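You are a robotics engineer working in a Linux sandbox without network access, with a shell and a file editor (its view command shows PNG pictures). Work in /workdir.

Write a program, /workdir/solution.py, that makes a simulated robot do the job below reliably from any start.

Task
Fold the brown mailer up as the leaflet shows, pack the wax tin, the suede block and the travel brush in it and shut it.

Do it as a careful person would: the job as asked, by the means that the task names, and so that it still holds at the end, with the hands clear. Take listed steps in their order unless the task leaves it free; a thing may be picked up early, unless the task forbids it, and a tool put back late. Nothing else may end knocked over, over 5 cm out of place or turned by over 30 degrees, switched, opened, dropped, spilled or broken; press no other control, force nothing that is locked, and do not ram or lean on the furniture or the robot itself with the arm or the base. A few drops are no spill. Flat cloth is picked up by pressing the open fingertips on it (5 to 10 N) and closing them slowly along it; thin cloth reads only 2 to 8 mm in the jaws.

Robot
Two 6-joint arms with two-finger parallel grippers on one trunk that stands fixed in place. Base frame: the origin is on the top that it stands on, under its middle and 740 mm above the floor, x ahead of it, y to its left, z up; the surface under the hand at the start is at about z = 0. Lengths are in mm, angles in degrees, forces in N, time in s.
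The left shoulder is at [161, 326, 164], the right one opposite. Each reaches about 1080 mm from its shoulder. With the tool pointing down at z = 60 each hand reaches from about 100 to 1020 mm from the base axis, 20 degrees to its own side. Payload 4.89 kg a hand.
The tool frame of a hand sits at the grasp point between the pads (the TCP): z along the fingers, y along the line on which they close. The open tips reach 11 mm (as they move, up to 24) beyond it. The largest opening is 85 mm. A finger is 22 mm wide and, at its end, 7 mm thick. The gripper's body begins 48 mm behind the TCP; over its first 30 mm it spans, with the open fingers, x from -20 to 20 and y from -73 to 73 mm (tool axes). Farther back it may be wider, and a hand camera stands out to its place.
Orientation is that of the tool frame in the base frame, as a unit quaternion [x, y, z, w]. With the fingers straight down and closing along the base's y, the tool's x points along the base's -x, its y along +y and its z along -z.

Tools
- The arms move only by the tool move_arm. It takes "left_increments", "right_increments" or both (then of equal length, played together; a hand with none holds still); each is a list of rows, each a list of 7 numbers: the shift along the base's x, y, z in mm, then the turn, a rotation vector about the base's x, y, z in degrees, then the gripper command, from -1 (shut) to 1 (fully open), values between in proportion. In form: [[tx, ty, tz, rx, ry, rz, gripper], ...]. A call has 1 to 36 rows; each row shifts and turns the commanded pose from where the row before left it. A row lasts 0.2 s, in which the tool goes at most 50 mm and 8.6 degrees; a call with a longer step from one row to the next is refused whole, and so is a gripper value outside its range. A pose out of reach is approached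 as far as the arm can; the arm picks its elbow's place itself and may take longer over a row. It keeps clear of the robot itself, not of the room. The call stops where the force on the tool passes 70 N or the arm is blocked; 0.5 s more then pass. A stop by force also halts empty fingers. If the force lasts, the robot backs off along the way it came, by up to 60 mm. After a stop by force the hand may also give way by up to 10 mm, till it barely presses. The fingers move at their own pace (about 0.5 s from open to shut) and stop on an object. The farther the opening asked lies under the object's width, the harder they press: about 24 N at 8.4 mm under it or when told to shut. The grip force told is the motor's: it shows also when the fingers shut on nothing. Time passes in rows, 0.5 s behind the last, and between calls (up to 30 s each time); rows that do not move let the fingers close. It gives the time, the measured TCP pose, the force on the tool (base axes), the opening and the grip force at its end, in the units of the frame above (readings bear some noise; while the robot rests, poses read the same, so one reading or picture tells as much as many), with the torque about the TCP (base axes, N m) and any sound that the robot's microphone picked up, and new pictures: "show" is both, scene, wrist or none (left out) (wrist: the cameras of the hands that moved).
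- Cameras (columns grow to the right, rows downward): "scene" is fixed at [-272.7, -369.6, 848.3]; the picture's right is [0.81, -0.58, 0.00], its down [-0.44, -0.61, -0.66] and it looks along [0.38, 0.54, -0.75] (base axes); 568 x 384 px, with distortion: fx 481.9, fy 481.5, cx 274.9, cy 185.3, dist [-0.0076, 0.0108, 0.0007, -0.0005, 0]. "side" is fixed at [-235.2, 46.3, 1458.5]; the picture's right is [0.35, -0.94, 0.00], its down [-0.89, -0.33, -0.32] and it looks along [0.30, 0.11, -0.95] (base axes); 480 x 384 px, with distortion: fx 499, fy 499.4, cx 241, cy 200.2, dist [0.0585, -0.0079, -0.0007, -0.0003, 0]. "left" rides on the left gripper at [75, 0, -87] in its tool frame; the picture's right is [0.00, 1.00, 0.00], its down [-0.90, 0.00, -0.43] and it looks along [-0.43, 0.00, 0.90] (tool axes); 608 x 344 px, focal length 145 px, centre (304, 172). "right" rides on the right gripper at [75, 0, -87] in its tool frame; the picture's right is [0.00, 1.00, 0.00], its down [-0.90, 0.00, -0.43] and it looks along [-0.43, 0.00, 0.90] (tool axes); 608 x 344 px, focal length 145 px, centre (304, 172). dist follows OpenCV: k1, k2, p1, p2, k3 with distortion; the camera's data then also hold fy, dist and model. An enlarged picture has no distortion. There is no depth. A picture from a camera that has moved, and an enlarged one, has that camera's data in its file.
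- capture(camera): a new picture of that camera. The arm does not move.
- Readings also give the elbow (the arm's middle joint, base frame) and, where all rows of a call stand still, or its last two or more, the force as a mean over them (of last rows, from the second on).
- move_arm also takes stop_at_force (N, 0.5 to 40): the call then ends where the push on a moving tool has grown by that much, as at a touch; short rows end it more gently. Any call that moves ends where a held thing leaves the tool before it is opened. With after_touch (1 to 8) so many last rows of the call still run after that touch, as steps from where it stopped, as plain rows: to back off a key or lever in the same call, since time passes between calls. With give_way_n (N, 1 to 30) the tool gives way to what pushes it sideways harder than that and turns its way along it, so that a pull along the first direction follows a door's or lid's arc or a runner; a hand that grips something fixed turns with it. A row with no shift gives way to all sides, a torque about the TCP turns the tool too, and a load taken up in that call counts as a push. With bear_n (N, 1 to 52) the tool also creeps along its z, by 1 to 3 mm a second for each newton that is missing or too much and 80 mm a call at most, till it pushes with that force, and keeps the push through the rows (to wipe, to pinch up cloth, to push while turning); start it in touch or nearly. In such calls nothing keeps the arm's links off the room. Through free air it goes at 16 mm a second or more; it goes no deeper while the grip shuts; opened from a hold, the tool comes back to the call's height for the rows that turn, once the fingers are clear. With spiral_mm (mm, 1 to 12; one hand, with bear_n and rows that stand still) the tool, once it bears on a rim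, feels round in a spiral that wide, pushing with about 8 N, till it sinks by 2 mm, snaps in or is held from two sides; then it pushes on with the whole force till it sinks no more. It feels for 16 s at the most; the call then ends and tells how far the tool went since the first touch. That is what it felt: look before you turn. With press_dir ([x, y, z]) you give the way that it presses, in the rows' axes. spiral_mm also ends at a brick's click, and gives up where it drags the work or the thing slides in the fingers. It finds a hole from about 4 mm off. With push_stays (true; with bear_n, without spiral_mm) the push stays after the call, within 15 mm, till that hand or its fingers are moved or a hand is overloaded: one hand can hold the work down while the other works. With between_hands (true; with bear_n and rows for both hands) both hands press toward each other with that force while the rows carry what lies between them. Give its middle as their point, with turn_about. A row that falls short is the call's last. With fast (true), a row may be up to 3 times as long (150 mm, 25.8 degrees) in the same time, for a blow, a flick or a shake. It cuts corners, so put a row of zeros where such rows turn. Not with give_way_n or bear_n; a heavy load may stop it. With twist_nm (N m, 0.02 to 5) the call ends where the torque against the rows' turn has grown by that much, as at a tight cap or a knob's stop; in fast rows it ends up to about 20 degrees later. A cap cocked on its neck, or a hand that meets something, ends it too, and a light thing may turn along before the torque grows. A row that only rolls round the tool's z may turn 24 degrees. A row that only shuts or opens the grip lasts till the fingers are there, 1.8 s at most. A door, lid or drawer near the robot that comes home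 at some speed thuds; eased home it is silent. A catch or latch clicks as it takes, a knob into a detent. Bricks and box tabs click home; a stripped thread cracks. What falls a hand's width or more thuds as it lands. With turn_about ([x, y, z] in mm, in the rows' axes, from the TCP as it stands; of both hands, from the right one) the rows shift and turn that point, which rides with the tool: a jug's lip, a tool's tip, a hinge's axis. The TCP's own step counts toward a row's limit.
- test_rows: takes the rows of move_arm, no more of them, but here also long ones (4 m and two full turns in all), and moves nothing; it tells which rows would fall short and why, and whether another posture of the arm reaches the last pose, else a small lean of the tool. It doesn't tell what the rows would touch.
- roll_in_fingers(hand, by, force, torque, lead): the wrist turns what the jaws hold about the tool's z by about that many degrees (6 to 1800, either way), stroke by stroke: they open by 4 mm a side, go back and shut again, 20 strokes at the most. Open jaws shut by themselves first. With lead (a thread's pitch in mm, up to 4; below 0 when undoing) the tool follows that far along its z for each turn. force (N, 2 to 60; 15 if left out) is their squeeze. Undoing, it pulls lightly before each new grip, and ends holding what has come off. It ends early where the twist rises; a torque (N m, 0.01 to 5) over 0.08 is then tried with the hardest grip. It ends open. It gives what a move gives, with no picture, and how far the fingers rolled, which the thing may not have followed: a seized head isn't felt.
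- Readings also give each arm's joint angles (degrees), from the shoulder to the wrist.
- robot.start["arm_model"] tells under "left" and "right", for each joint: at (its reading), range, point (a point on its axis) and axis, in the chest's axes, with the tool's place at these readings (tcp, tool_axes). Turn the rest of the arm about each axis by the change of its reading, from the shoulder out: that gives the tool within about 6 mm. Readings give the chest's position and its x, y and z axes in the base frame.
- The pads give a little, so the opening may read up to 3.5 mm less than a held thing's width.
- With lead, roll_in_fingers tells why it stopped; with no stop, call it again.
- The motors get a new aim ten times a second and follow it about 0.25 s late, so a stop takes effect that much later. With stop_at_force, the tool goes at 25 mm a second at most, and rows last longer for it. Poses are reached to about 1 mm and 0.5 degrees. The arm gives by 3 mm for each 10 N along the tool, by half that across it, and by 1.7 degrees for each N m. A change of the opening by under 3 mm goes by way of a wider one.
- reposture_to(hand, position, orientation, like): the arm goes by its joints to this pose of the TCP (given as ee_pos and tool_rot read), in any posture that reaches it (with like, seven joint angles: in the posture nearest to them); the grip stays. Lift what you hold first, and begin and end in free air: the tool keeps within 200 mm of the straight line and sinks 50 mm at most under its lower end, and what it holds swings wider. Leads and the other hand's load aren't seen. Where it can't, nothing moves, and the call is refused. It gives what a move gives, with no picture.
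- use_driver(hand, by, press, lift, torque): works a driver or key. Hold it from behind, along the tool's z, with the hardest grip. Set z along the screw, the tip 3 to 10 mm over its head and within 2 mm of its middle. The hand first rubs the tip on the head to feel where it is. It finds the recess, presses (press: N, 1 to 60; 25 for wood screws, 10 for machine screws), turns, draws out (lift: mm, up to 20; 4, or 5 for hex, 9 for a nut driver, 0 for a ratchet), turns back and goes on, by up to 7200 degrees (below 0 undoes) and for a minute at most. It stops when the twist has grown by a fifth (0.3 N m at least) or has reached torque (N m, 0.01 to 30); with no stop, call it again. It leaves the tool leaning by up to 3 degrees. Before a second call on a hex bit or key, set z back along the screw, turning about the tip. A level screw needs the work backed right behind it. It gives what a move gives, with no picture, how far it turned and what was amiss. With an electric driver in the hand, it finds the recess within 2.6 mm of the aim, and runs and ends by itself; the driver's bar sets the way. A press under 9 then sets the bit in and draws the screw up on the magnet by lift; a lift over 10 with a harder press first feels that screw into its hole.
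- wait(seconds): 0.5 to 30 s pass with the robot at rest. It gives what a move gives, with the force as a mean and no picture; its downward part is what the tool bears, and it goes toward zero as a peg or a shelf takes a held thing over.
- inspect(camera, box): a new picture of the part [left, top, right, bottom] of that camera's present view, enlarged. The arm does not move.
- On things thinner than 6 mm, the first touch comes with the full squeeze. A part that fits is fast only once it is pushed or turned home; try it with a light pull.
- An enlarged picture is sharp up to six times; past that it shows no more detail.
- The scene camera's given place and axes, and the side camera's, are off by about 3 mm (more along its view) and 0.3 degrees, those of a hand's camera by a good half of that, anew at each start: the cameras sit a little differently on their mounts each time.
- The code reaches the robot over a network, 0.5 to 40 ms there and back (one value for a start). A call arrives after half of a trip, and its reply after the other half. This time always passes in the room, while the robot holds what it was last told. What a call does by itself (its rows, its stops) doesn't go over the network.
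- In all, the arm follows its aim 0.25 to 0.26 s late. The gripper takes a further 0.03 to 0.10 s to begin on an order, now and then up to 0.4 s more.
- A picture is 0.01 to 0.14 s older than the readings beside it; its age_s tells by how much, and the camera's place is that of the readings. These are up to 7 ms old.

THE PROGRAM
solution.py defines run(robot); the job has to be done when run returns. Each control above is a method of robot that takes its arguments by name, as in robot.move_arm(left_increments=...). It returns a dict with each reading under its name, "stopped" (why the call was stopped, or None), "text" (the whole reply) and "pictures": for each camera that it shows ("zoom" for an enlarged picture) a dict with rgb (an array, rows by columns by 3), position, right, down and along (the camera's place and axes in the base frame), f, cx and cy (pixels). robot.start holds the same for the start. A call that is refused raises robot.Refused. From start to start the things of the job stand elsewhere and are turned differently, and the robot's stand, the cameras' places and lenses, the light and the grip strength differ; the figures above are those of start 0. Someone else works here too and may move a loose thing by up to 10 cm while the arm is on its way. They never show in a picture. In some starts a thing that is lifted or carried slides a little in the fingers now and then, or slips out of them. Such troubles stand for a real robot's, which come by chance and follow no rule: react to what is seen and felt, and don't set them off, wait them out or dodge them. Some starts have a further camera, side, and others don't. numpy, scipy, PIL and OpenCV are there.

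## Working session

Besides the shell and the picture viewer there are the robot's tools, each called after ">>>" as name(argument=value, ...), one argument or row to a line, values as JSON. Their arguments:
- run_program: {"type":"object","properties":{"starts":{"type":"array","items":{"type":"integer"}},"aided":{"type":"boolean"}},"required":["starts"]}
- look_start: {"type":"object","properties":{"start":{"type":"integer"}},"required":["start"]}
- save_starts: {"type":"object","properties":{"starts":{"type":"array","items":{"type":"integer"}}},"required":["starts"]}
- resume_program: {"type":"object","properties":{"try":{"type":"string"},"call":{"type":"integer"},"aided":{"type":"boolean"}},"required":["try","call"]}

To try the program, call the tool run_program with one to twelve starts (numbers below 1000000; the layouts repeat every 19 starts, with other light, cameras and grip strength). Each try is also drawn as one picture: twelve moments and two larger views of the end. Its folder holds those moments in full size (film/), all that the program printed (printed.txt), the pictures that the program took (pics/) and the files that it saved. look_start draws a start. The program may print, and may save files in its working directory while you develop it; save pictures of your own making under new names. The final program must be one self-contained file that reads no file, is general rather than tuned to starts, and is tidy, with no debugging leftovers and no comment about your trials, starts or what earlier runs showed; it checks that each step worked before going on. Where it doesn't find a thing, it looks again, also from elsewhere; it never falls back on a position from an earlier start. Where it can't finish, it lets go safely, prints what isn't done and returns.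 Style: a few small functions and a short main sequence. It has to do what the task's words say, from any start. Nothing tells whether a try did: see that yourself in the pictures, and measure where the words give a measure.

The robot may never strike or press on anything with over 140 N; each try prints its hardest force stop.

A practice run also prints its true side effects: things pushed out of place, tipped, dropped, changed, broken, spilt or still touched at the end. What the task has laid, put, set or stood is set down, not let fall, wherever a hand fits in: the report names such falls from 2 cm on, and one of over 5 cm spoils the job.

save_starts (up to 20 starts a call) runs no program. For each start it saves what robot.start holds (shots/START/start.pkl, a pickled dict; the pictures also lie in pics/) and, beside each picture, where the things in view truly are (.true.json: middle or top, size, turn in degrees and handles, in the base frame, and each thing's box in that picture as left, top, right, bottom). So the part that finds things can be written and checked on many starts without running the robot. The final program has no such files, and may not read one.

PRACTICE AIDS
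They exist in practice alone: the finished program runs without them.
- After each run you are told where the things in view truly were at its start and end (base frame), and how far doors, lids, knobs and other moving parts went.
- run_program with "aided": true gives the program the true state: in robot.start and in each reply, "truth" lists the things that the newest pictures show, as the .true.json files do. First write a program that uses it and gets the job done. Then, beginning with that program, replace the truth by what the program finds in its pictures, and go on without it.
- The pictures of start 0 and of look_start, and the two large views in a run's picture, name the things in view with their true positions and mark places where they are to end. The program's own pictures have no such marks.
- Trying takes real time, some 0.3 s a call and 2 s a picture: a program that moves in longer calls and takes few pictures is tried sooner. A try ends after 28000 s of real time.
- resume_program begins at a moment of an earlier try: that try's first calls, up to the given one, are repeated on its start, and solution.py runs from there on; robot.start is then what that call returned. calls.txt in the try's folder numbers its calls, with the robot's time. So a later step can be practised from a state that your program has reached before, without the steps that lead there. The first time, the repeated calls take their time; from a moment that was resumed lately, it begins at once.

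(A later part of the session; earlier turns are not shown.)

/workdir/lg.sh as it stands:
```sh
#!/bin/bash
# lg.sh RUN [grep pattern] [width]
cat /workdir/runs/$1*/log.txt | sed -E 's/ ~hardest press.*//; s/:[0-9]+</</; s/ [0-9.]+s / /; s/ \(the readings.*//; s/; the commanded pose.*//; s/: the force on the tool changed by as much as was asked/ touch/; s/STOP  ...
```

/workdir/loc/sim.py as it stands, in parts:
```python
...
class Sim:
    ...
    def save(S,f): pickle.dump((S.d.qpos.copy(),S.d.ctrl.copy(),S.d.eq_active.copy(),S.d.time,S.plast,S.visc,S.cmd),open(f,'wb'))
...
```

```bash
cd /workdir && ./lg.sh 045_start193 '.' 190 | sed -n 1,130p
```

```text
0 mount {-1: array([-0.3,  0. ,  0.3]), 1: array([0.3, 0.3, 0. ])}
4   c1 overview<survey L[268 146 303] e[-1.8 -3.6 2.9] R[270 -149 301]
6   c4 overview<survey L[358 332 311] e[-2.4 1.7 1.1] R[358 -331 310]
6 SEE survey<run p2 [203 14 274] 762/795 err[-0.5  0.6 -0.2]
6 SEARCH survey<run p6 wax tin [  70. -245.    0.] sc[0.42] err[1. 5. 0.] z9
6 SEARCH survey<run p6 suede block [ 80. 180. 170.] sc[0.43] err[-1. -2.  3.] z8
6 SEARCH survey<run p6 travel brush [ 215. -135.  170.] sc[0.38] err[-2.  3.  2.] z13
6 VARIANT 0 /workdir/runs/045_start193
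11   c7 stand_by<pick R[273 119 280]
19   c8 pick<transfer L[-166 -63 189]
21   c9 pick<transfer L[-175 -107 68]
21 LOOK relocate<pick p10 suede block [ 81.  182.5 165.5] sc[0.78, 0.86] err[ 0.   0.5 -1.5] z8
23   c11 pick<transfer L[-177 -109 36] o53.3
26   c12 pick<transfer L[-175 -112 22] o26.8
34   c13 set_down<transfer L[-171 39 25] e[2.5 -0.6 3.1] lF[2 -4 11] o26.8
41   c14 set_down<transfer L[-234 153 22] o26.8
42   c15 lower<set_down L[-237 153 19] o26.8
44   c16 lower<set_down L[-237 153 7] e[-0.8 0.4 8.1] o26.8 STOP row 5 (left hand) touch
46   c17 set_down<transfer L[-235 153 81] o35.0
46 SEE set_down<transfer p18 [309 96 257] 302/305 err[-0.7  0.   0.2]
46 LOOK set_down<transfer p18 suede block [340.  261.5 134.5] sc[0.89, 1.02] err[ 0.   0.5 -0.5] z10
52   c20 stand_by<pick L[-156 -5 279]
56   c21 pick<transfer R[244 -38 73]
56 LOOK relocate<pick p22 travel brush None sc[0.18, 0.18, 0.0, 0.0]
59   c23 overview<search L[-43 -53 298] e[1.2 -3. -1.7] R[248 18 299]
61   c26 overview<search L[-238 -4 309] R[402 147 311]
61 SEARCH relocate<pick p28 travel brush [275. -55. 140.] sc[0.38] err[  3.  -1. -10.] z13
64   c29 stand_by<pick L[-155 -5 278]
68   c30 pick<transfer R[155 2 74]
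68 LOOK relocate<pick p31 travel brush [271.  -52.5 151.5] sc[0.74, 0.78] err[-1.   1.5  1.5] z13
69   c32 pick<transfer R[153 -2 43] o54.7
72   c33 pick<transfer R[153 -4 26] o28.3
77   c34 set_down<transfer R[379 119 25] o28.3
78   c35 lower<set_down R[378 121 25] o28.3
80   c36 lower<set_down R[378 120 8] e[-0.5 0.2 5.1] o28.3 STOP row 5 (right hand) touch
82   c37 set_down<transfer R[379 119 87] o36.6
82 SEE set_down<transfer p38 [308 94 257] 241/244 err[ 0.5 -0.3  0.1]
82 LOOK set_down<transfer p38 travel brush [ 341.  -297.    91.5] sc[0.67, 0.81] err[1.  0.  1.5] z11
87   c40 stand_by<grab_flap R[328 110 278]
91   c41 grab_flap<fetch_blank L[28 134 50]
99   c42 grab_flap<fetch_blank R[93 250 88]
102   c43 grab_flap<fetch_blank R[29 278 60]
102 SEE grab_flap<fetch_blank p44 [308 96 257] 171/176 err[-1.  -0.9 -0.1]
102   c46 press<grab_flap L[27 133 10]
104   c47 press<grab_flap L[27 136 4] e[-0.1 1.1 9.9] lF[1 -7 25]
105   c48 bear<press L[27 136 4] e[-0.1 1.2 12. ] lF[1 -9 31]
106   c49 lift_flap<grab_flap lF[1 -8 30] R[29 278 43]
106 SEE lift_flap<grab_flap p50 [309 96 257] 133/140 err[-1.5 -0.8 -0.2] tuck=-0(0)
107   c52 catch_edge<lift_flap lF[1 -9 33] R[30 277 4]
108   c53 catch_edge<lift_flap lF[1 -9 33] R[30 278 0] rF[2 0 5]
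109   c54 catch_edge<lift_flap lF[2 -9 34] R[31 274 0] e[0.8 5.4 2.8] rF[0 12 4]
113   c55 catch_edge<lift_flap lF[2 -8 33] R[30 248 48] e[0.4 4.4 3. ] rF[4 7 8]
114   c56 lift_flap<grab_flap lF[1 -7 33] R[30 277 42]
114 SEE lift_flap<grab_flap p57 [309 95 257] 117/134 err[-0.9 -1.1 -0. ] tuck=25(24)
114 FAILED spare<roomiest the arm would meet the wall
114 SEE fetch_blank<fold_tray p59 [308 95 257] 116/132 err[-0.8 -1.4 -0. ] tuck=25(24)
123   c61 stand_by<pick lF[0 -7 34] R[259 160 279]
125   c62 stand_by<pick lF[1 -8 32] R[329 111 278]
130   c63 pick<transfer L[-170 -5 63]
130 LOOK relocate<pick p64 suede block [339.5 261.5 135.5] sc[0.7, 0.89] err[-1.5  0.5  0.5] z10
132   c65 pick<transfer L[-169 -7 42]
135   c66 pick<transfer L[-168 -8 22] e[0.3 0.3 4.6] o57.9
143   c67 set_down<transfer L[-248 -7 21] e[-0.5 0.7 3.9] o57.9
147   c68 set_down<transfer L[-288 -15 21] e[0.3 1.1 4. ] o57.9
148   c69 lower<set_down L[-289 -15 20] e[-0.3 0.2 4.9] o57.9
149   c70 lower<set_down L[-291 -15 3] e[-1.9 0.5 9.1] o57.9 STOP row 5 (left hand) touch
152   c71 set_down<transfer L[-287 -17 84] o67.0
152 SEE set_down<transfer p72 [309 97 257] 267/274 err[-1.5  0.1 -0.1]
152 LOOK set_down<transfer p72 suede block [360.  381.    1.5] sc[1.0, 1.22] err[-1.   0.   1.5] z8
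159   c74 grab_flap<fetch_blank L[29 134 51]
167   c75 grab_flap<fetch_blank R[95 250 91]
169   c76 grab_flap<fetch_blank R[29 277 59]
169 SEE grab_flap<fetch_blank p77 [308 97 257] 149/163 err[-1.1 -1.3 -0.4]
171   c79 press<grab_flap L[29 133 10] e[1.9 -2.2 0.9]
172   c80 press<grab_flap L[27 136 4] e[-0.2 1.5 10.3] lF[1 -8 28]
173   c81 lift_flap<grab_flap lF[0 -8 27] R[30 276 40]
173 SEE lift_flap<grab_flap p82 [308 97 257] 117/134 err[-1.  -1.4 -0.5] tuck=25(24)
173 FAILED spare<roomiest the arm would meet the wall
173 SEE fetch_blank<fold_tray p84 [308 97 257] 117/129 err[-0.9 -1.5 -0.5] tuck=25(24)
182   c86 stand_by<grab_flap lF[1 -7 27] R[260 162 281]
185   c87 stand_by<grab_flap lF[2 -7 27] R[330 112 283]
186   c88 grab_flap<fetch_blank L[27 137 49]
194   c89 grab_flap<fetch_blank R[95 252 93] e[0.5 0.9 2.9]
196   c90 grab_flap<fetch_blank R[33 280 65] e[2.7 2.6 5.3]
196 SEE grab_flap<fetch_blank p91 [308 97 257] 145/163 err[-0.7 -1.4 -0.3]
198   c93 press<grab_flap L[27 137 6] e[-0.3 1.7 -2.8]
199   c94 press<grab_flap L[27 136 4] e[0.2 0.9 10.2] lF[2 -4 19]
200   c95 bear<press L[27 136 4] e[0.2 0.9 14.3] lF[-2 -4 29]
200   c96 lift_flap<grab_flap lF[-1 -4 28] R[32 279 46] e[2.4 1.6 4. ]
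200 SEE lift_flap<grab_flap p97 [308 97 257] 114/128 err[-0.7 -1.4 -0.3] tuck=25(24)
200 FAILED spare<roomiest the arm would meet the wall
200 SEE fetch_blank<fold_tray p99 [308 97 257] 115/121 err[-1.  -1.3 -0.3] tuck=25(24)
210   c101 stand_by<grab_flap lF[-2 -3 28] R[260 160 277] e[-1.3 1.1 -3.3]
212   c102 stand_by<grab_flap lF[0 -3 28] R[329 110 277] e[-1.6 0.9 -2.9]
214   c103 grab_flap<fetch_blank L[28 135 53] e[0.3 0.3 3.5]
222   c104 grab_flap<fetch_blank R[93 251 89]
224   c105 grab_flap<fetch_blank R[29 276 59]
224 SEE grab_flap<fetch_blank p106 [308 97 257] 145/161 err[-0.6 -1.4 -0.2]
225   c108 press<grab_flap L[26 135 14] e[-0.8 0.2 5.1]
227   c109 press<grab_flap L[28 135 4] e[0.8 0.3 10.1] lF[-2 -8 32]
228   c110 lift_flap<grab_flap lF[-3 -8 32] R[29 277 41]
228 SEE lift_flap<grab_flap p111 [308 97 257] 117/126 err[-1.  -1.2 -0.4] tuck=25(24)
228 FAILED spare<roomiest the arm would meet the wall
228 SEE fetch_blank<fold_tray p113 [308 98 257] 116/129 err[-1.1 -1.2 -0.4] tuck=25(24)
237   c115 stand_by<grab_flap lF[-2 -7 32] R[260 162 281]
240   c116 stand_by<grab_flap lF[-2 -7 32] R[330 110 278]
241   c117 grab_flap<fetch_blank L[30 135 48] e[2.8 0.3 -1.4]
249   c118 grab_flap<fetch_blank R[94 251 90]
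251   c119 grab_flap<fetch_blank R[29 279 60]
251 SEE grab_flap<fetch_blank p120 [308 97 257] 149/167 err[-0.6 -1.2 -0.2]
252   c122 press<grab_flap L[31 135 7] e[3.2 0. -1.2]
254   c123 press<grab_flap L[28 136 4] e[0.5 0.6 10.2] lF[3 -6 26]
254   c124 bear<press L[28 136 4] e[0.4 0.7 12.1] lF[5 -9 32]
255   c125 lift_flap<grab_flap lF[5 -9 32] R[30 279 42]
255 SEE lift_flap<grab_flap p126 [308 97 257] 116/128 err[-0.9 -1.5 -0.3] tuck=25(24)
255 FAILED spare<roomiest the arm would meet the wall
255 SEE fetch_blank<fold_tray p128 [308 97 257] 115/131 err[-1.  -1.5 -0.3] tuck=25(24)
264   c130 stand_by<grab_flap lF[4 -4 31] R[261 160 280]
267   c131 stand_by<grab_flap lF[5 -5 32] R[332 108 279]
268   c132 grab_flap<fetch_blank L[25 137 50]
276   c133 grab_flap<fetch_blank R[95 250 90]
278   c134 grab_flap<fetch_blank R[29 276 59]
278 SEE grab_flap<fetch_blank p135 [307 98 257] 149/165 err[-0.5 -1.7 -0.3]
280   c137 press<grab_flap L[25 134 8]
281   c138 press<grab_flap L[27 135 4] e[-0.3 0.5 10.4] lF[-1 -7 28]
282   c139 lift_flap<grab_flap lF[-1 -6 28] R[29 277 41]
282 SEE lift_flap<grab_flap p140 [308 98 257] 116/132 err[-1.  -1.3 -0.4] tuck=25(24)
282 FAILED spare<roomiest the arm would meet the wall
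282 SEE fetch_blank<fold_tray p142 [308 98 257] 116/132 err[-1.  -1.2 -0.4] tuck=25(24)
291   c144 stand_by<grab_flap lF[0 -6 27] R[262 159 281]
```

```bash
cd /workdir && ./lg.sh 040_start131 'fold_back_wall|pull_taut|close_on|drag' 170 | head -30; ./lg.sh 042_start141 'fold_back_wall|pull_taut' 170 | head -16;  ./lg.sh 042_start163 'fold_back_wall|pull_taut' 170 | head -16; ./lg.sh 040_start117 'fold_back_wall|pull_taut' 170 | head -16; python3 -c "
from PIL import Image
im=Image.open('runs/045_start193/film.png'); print(im.size)"; ls runs/045_start193/film runs/045_start193/pics | head -60
```

```text
110   c51 close_on<grab_flap lF[-1 -3 30] R[31 219 23] o1.9
116   c54 drag<fetch_blank R[16 231 24] o1.9
117   c55 drag<fetch_blank R[3 242 24] o1.9
118   c56 drag<fetch_blank R[-10 253 24] o1.9
119   c57 drag<fetch_blank R[-23 264 23] o1.9
119   c58 drag<fetch_blank R[-35 275 23] o1.9
120   c59 drag<fetch_blank R[-48 285 24] o1.9
120 SEE drag<fetch_blank p60 [240 -15 -90] 344/387 err[ 0.7 -0.  -0.2]
124   c62 fold_back_wall<fold L[-1 -25 50]
124 SEE fold_back_wall<fold p63 [240 -14 -90] 304/325 err[-0.5  0.3 -0.1]
125   c65 press<fold_back_wall L[-1 -25 11]
127   c66 press<fold_back_wall L[1 -24 4] e[0.8 -0.2 10.4] lF[-6 -2 30]
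135   c68 fold_back_wall<fold lF[-6 0 40] R[33 -13 179] rF[6 2 -4] o1.9
140   c69 fold_back_wall<fold lF[-5 0 37] R[30 220 56] o1.9
140   c70 pull_taut<fold_back_wall lF[-6 0 36] R[30 220 57] rF[-1 -7 -1] o1.9
148   c71 fold_back_wall<fold lF[-4 -1 37] R[32 21 151] rF[5 0 2] o1.9
153   c72 fold_back_wall<fold lF[-6 -1 36] R[32 21 151] rF[5 1 1] o1.9
155   c73 fold_back_wall<fold lF[-6 0 36] R[31 110 165] rF[1 -1 -3] o1.9
157   c74 fold_back_wall<fold lF[-4 -1 36] R[121 0 189]
158   c75 fold_back_wall<fold L[0 -24 17]
129   c60 fold_back_wall<fold L[-1 -27 47] e[-0.7 -3.4 -2.9]
129 SEE fold_back_wall<fold p61 [228 -22 -90] 293/301 err[ 0.2 -0.2 -0. ]
131   c63 press<fold_back_wall L[0 -27 10]
132   c64 press<fold_back_wall L[0 -23 4] e[0. 1.2 10.6] lF[-1 -2 27]
141   c66 fold_back_wall<fold lF[-3 -3 40] R[30 -14 179] rF[3 3 -5] o1.9
145   c67 fold_back_wall<fold lF[-3 3 35] R[29 221 58] rF[-2 1 0] o1.9
146   c68 pull_taut<fold_back_wall lF[-3 2 35] R[29 221 58] rF[-2 -2 0] o1.9
146   c69 pull_taut<fold_back_wall lF[-2 1 35] R[29 221 59] e[-0.6 -3.2 0.1] rF[-1 -7 -2] o1.9
150   c70 fold_back_wall<fold lF[-1 -1 36] R[30 209 57] e[-0.3 2.3 2.4] rF[1 3 1] o1.9
158   c71 fold_back_wall<fold lF[-2 1 34] R[30 22 154] rF[3 1 5] o1.9
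161   c72 fold_back_wall<fold lF[-3 0 35] R[30 22 155] e[0.2 0.1 3.2] rF[5 1 5] o1.9
163   c73 fold_back_wall<fold lF[-2 0 35] R[30 110 169] rF[-3 0 -1] o1.9
167   c74 fold_back_wall<fold lF[-1 0 35] R[120 -1 192]
168   c75 fold_back_wall<fold L[-1 -23 20]
166   c96 fold_back_wall<fold L[2 -24 49]
166 SEE fold_back_wall<fold p97 [238 -19 -90] 243/290 err[ 2.  -1.9 -0.4]
167   c99 press<fold_back_wall L[1 -24 9]
169   c100 press<fold_back_wall L[0 -23 4] e[-0.4 0.8 10.6] lF[-3 -2 27]
177   c102 fold_back_wall<fold lF[1 0 34] R[30 -13 180] rF[-7 2 -4] o2.1
181   c103 fold_back_wall<fold lF[0 3 32] R[30 222 56] rF[-1 3 0] o2.1
182   c104 pull_taut<fold_back_wall lF[0 2 32] R[29 222 57] o2.1
183   c105 pull_taut<fold_back_wall lF[-1 3 32] R[29 222 59] rF[-1 -5 -2] o2.1
186   c106 fold_back_wall<fold lF[1 -1 32] R[30 207 55] rF[2 3 1] o2.1
194   c107 fold_back_wall<fold lF[0 0 32] R[29 22 155] e[-0.6 0.7 3.8] rF[-2 1 6] o2.1
197   c108 fold_back_wall<fold lF[1 -1 32] R[29 22 155] e[-0.6 0.6 3.7] rF[-2 1 5] o2.1
200   c109 fold_back_wall<fold lF[0 -1 32] R[30 110 168] o2.1
201   c110 fold_back_wall<fold lF[0 0 32] R[120 -1 189]
202   c111 fold_back_wall<fold L[-2 -23 21]
107   c60 fold_back_wall<fold L[-3 -22 53] e[-2.7 2. 3.3] rF[-1 -1 5]
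107 SEE fold_back_wall<fold p61 [240 -17 -90] 312/330 err[-2.2 -0.7  0.1]
108   c63 press<fold_back_wall L[-3 -23 14] e[-2.9 1.1 3.9] rF[-2 0 4]
110   c64 press<fold_back_wall L[0 -24 4] e[0.2 0.5 10.7] lF[-6 -2 32]
118   c66 fold_back_wall<fold lF[-7 0 40] R[31 -11 179] rF[9 3 -5] o2.2
122   c67 fold_back_wall<fold lF[-7 0 39] R[30 221 56] rF[1 3 1] o2.2
123   c68 pull_taut<fold_back_wall lF[-7 0 39] R[30 221 57] o2.2
124   c69 pull_taut<fold_back_wall lF[-6 -1 39] R[30 222 58] rF[2 -5 0] o2.2
132   c70 fold_back_wall<fold lF[-6 0 39] R[32 22 152] rF[10 1 5] o2.2
136   c71 fold_back_wall<fold lF[-6 -1 40] R[32 22 152] rF[8 1 5] o2.2
139   c72 fold_back_wall<fold lF[-5 -1 38] R[31 110 167] o2.2
141   c73 fold_back_wall<fold lF[-7 -1 39] R[117 1 189] e[-3. 1.2 -1.4]
141   c74 fold_back_wall<fold L[1 -23 17]
(1280, 1000)
runs/045_start193/film:
00_0s.png
01_26s.png
02_41s.png
03_68s.png
04_99s.png
05_113s.png
06_143s.png
07_167s.png
08_210s.png
09_251s.png
10_281s.png
11_337s.png

runs/045_start193/pics:
000_left.json
000_left.png
000_right.json
000_right.png
000_scene.json
000_scene.png
000_side.json
000_side.png
002_left.json
002_left.png
003_right.json
003_right.png
006_left.json
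006_left.png
007_right.json
007_right.png
012_left.json
012_left.png
023_left.json
023_left.png
024_right.json
024_right.png
028_right.json
028_right.png
031_left.json
031_left.png
032_right.json
032_right.png
034_left.json
034_left.png
035_right.json
035_right.png
039_right.json
039_right.png
047_right.json
047_right.png
048_left.json
048_left.png
055_left.json
055_left.png
056_right.json
056_right.png
062_left.json
062_left.png
063_right.json
```

```bash
cd /workdir && python3 -c "
from PIL import Image
ims=[Image.open('runs/045_start193/film/'+n).convert('RGB') for n in ('00_0s.png','01_26s.png','02_41s.png','03_68s.png')]
w,h=ims[0].size; print(w,h)
o=Image.new('RGB',(2*w,2*h))
for i,im in enumerate(ims): o.paste(im,(i%2*w,i//2*h))
o.save('v.png')"
```

```text
640 400
```

View /workdir/v.png

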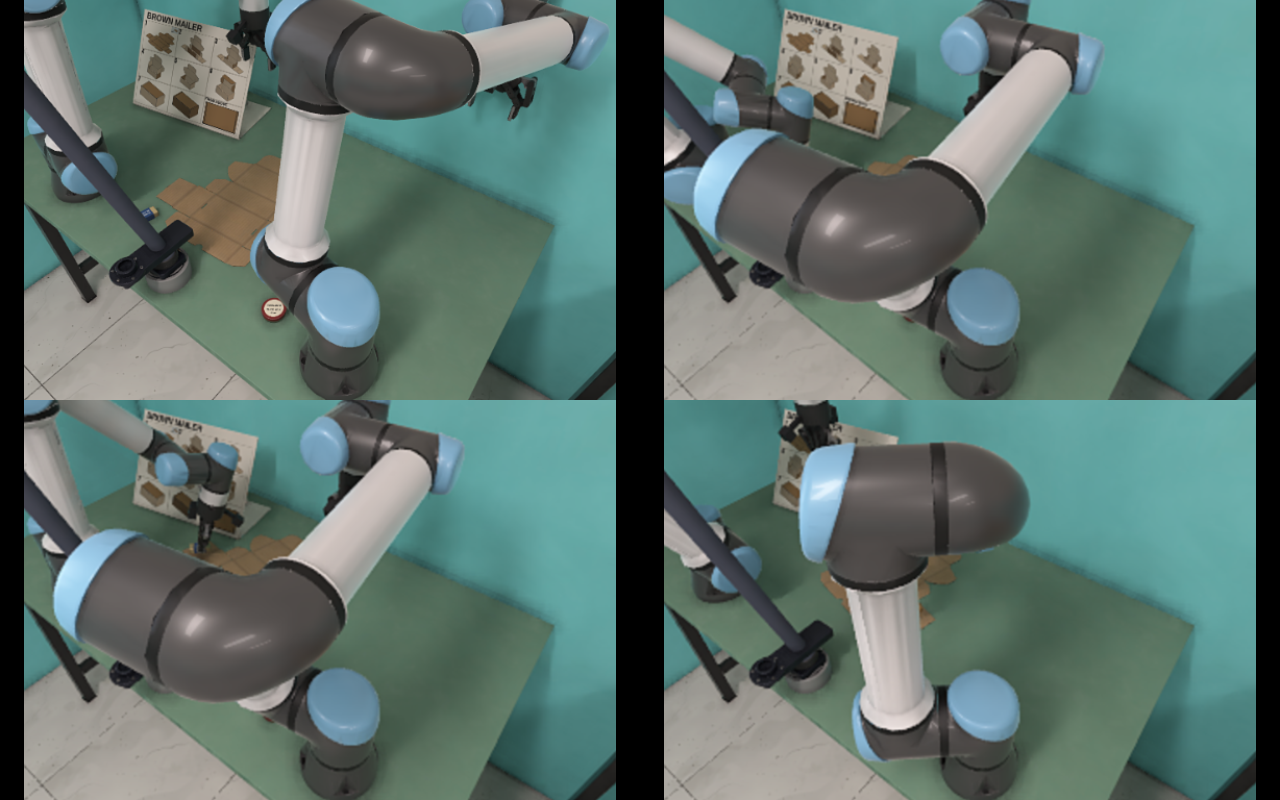

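```bash
cd /workdir && python3 -c "
from PIL import Image
a=Image.open('runs/045_start193/film/02_41s.png').convert('RGB').crop((130,80,290,200)).resize((640,480),Image.LANCZOS)
b=Image.open('runs/045_start193/pics/023_left.png').convert('RGB')
o=Image.new('RGB',(1250,480)); o.paste(a,(0,0)); o.paste(b,(640,0)); o.save('v.png')"; sed -n 1,30p runs/045_start193/calls.txt | cut -c1-220; grep -h -i -E "slid|slip" runs/04[0-5]*/printed.txt | head
```

```text
1 4.2 s move_arm
2 4.3 s capture
3 4.3 s capture
4 6.3 s move_arm
5 6.3 s capture
6 6.4 s capture
7 10.9 s move_arm
8 18.7 s move_arm
9 21.1 s move_arm
10 21.1 s capture
11 22.8 s move_arm
12 25.8 s move_arm
13 33.9 s move_arm
14 41.4 s move_arm
15 42.1 s move_arm
16 43.6 s move_arm
17 45.7 s move_arm
18 45.7 s capture
19 45.8 s capture
20 52.5 s move_arm
21 55.5 s move_arm
22 55.5 s capture
23 58.8 s move_arm
24 58.8 s capture
25 59.0 s capture
26 61.1 s move_arm
27 61.1 s capture
28 61.2 s capture
29 63.6 s move_arm
30 67.8 s move_arm
```

View /workdir/v.png

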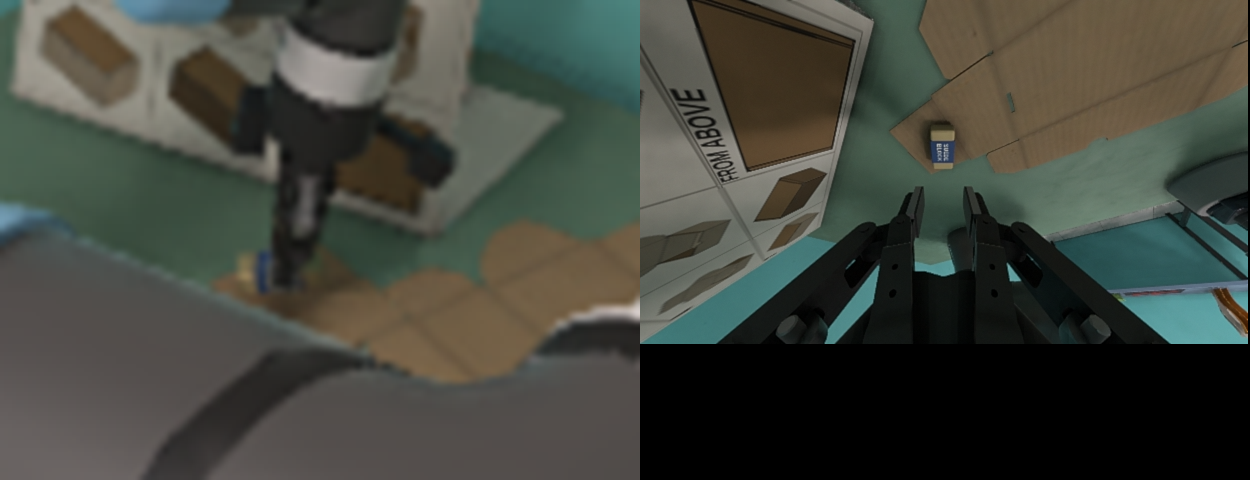

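```bash
cd /workdir && ./lg.sh 044_start173 '.' 200 | awk '/wax tin/{f++} f>=2' | sed -n 1,40p; cat vis/moved.py | head -30
```

```text
362 LOOK relocate<pick p200 wax tin [  40.  -263.5    0. ] sc[0.98, 0.96] err[-2.  23.5  0. ] z9
363   c201 pick<transfer R[207 -247 45] e[-1.9 -1.2 2.3] o78.5
367   c202 pick<transfer R[215 -242 21]
373   c203 pick<transfer R[207 -243 67]
373 LOOK relocate<pick p204 wax tin [  46.5 -333.     0. ] sc[0.96, 1.02] err[-0.5  9.   0. ] z9
380   c205 pick<transfer R[274 -246 185] e[-0. 1.6 117.5] ~right hand out of reach, approached as far as the arm can: row 7 (row 7: the arm would meet the robot's body; short by 36.0 mm and 0.0 degree
380 FAILED pick<transfer out of reach
381   c206 let_go<transfer L[-255 122 282]
381   c207 let_go<transfer R[274 -246 185]
387   c208 stand_by<transfer R[239 54 280]
394   c209 pick<transfer R[262 -242 189] e[-11.3 6. 121.9] ~right hand out of reach, approached as far as the arm can: row 20 (row 20: the arm would meet the robot's body; short by 13.0 mm and 4.0 deg
394 FAILED pick<transfer out of reach
395   c210 let_go<transfer L[-255 122 282]
396   c211 let_go<transfer R[272 -240 180]
401   c212 stand_by<transfer R[241 55 279]
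410   c213 pick<transfer R[236 -211 189] e[-40. 29.8 122.2] STOP row 22 (right hand): the arm was blocked (arm near the robot's body)
410 FAILED pick<transfer stopped in row 22 (right hand): the arm was blocked (arm near the robot's body)
411   c214 let_go<transfer L[-255 122 282]
412   c215 let_go<transfer R[236 -211 189]
416   c216 stand_by<transfer R[240 56 280]
423   c217 pick<transfer R[241 -216 189] e[-34.3 25.8 121.6] ~right hand out of reach, approached as far as the arm can: row 15 (row 15: the arm would meet the robot's body; short by 14.0 mm and 3.0 d
423 FAILED pick<transfer out of reach
424   c218 let_go<transfer L[-255 122 282]
425   c219 let_go<transfer R[248 -220 179]
429   c220 stand_by<transfer R[240 57 279]
436   c221 pick<transfer R[269 -247 242] e[-9.1 5.3 174.2] STOP row 20 (right hand): the arm was blocked (arm near the robot's body)
436 FAILED pick<transfer stopped in row 20 (right hand): the arm was blocked (arm near the robot's body)
437   c222 let_go<transfer L[-255 122 282]
438   c223 let_go<transfer R[269 -247 241]
442   c224 stand_by<transfer R[240 55 279]
451   c225 pick<transfer R[269 -248 240] e[-9.1 4.5 172.2] STOP row 26 (right hand): the arm was blocked (arm near the robot's body)
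451 FAILED pick<transfer stopped in row 26 (right hand): the arm was blocked (arm near the robot's body)
451   c226 let_go<transfer L[-255 122 282]
452   c227 let_go<transfer R[269 -248 240]
458   c228 stand_by<transfer R[242 58 281] e[1.8 2.7 0.8]
467   c229 pick<transfer R[258 -242 241] e[-25.3 13.5 173.7] STOP row 30 (right hand): the arm was blocked (arm near the robot's body)
467 FAILED pick<transfer stopped in row 30 (right hand): the arm was blocked (arm near the robot's body)
468   c230 let_go<transfer L[-256 122 281]
469   c231 let_go<transfer R[258 -242 241]
475   c232 stand_by<transfer R[240 56 279]
from common import *
# where items lay at each close look compared with where they were expected
for run in sorted(glob.glob('/workdir/runs/0[34]*')):
    try: R=[r for r in recs(run.split('/')[-1]) if r['kind']=='close']
    except Exception as e: continue
    for r in R:
        T=r['pics'][0].get('truth',{}).get(r['name'])
        if not T: continue
        c=np.array(T.get('centre') or T.get('top'))[:2]; d=c-r['near'][:2]; e=None if r['got'] is None else c-r['got'][:2]
        if np.linalg.norm(d)>14 or e is None or np.linalg.norm(e)>6: print(run[-12:],f"t{r['t']:.0f}",r['name'],'near',r['near'][:2].round(),'true',c,'moved',d.round(),'err',e)
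```

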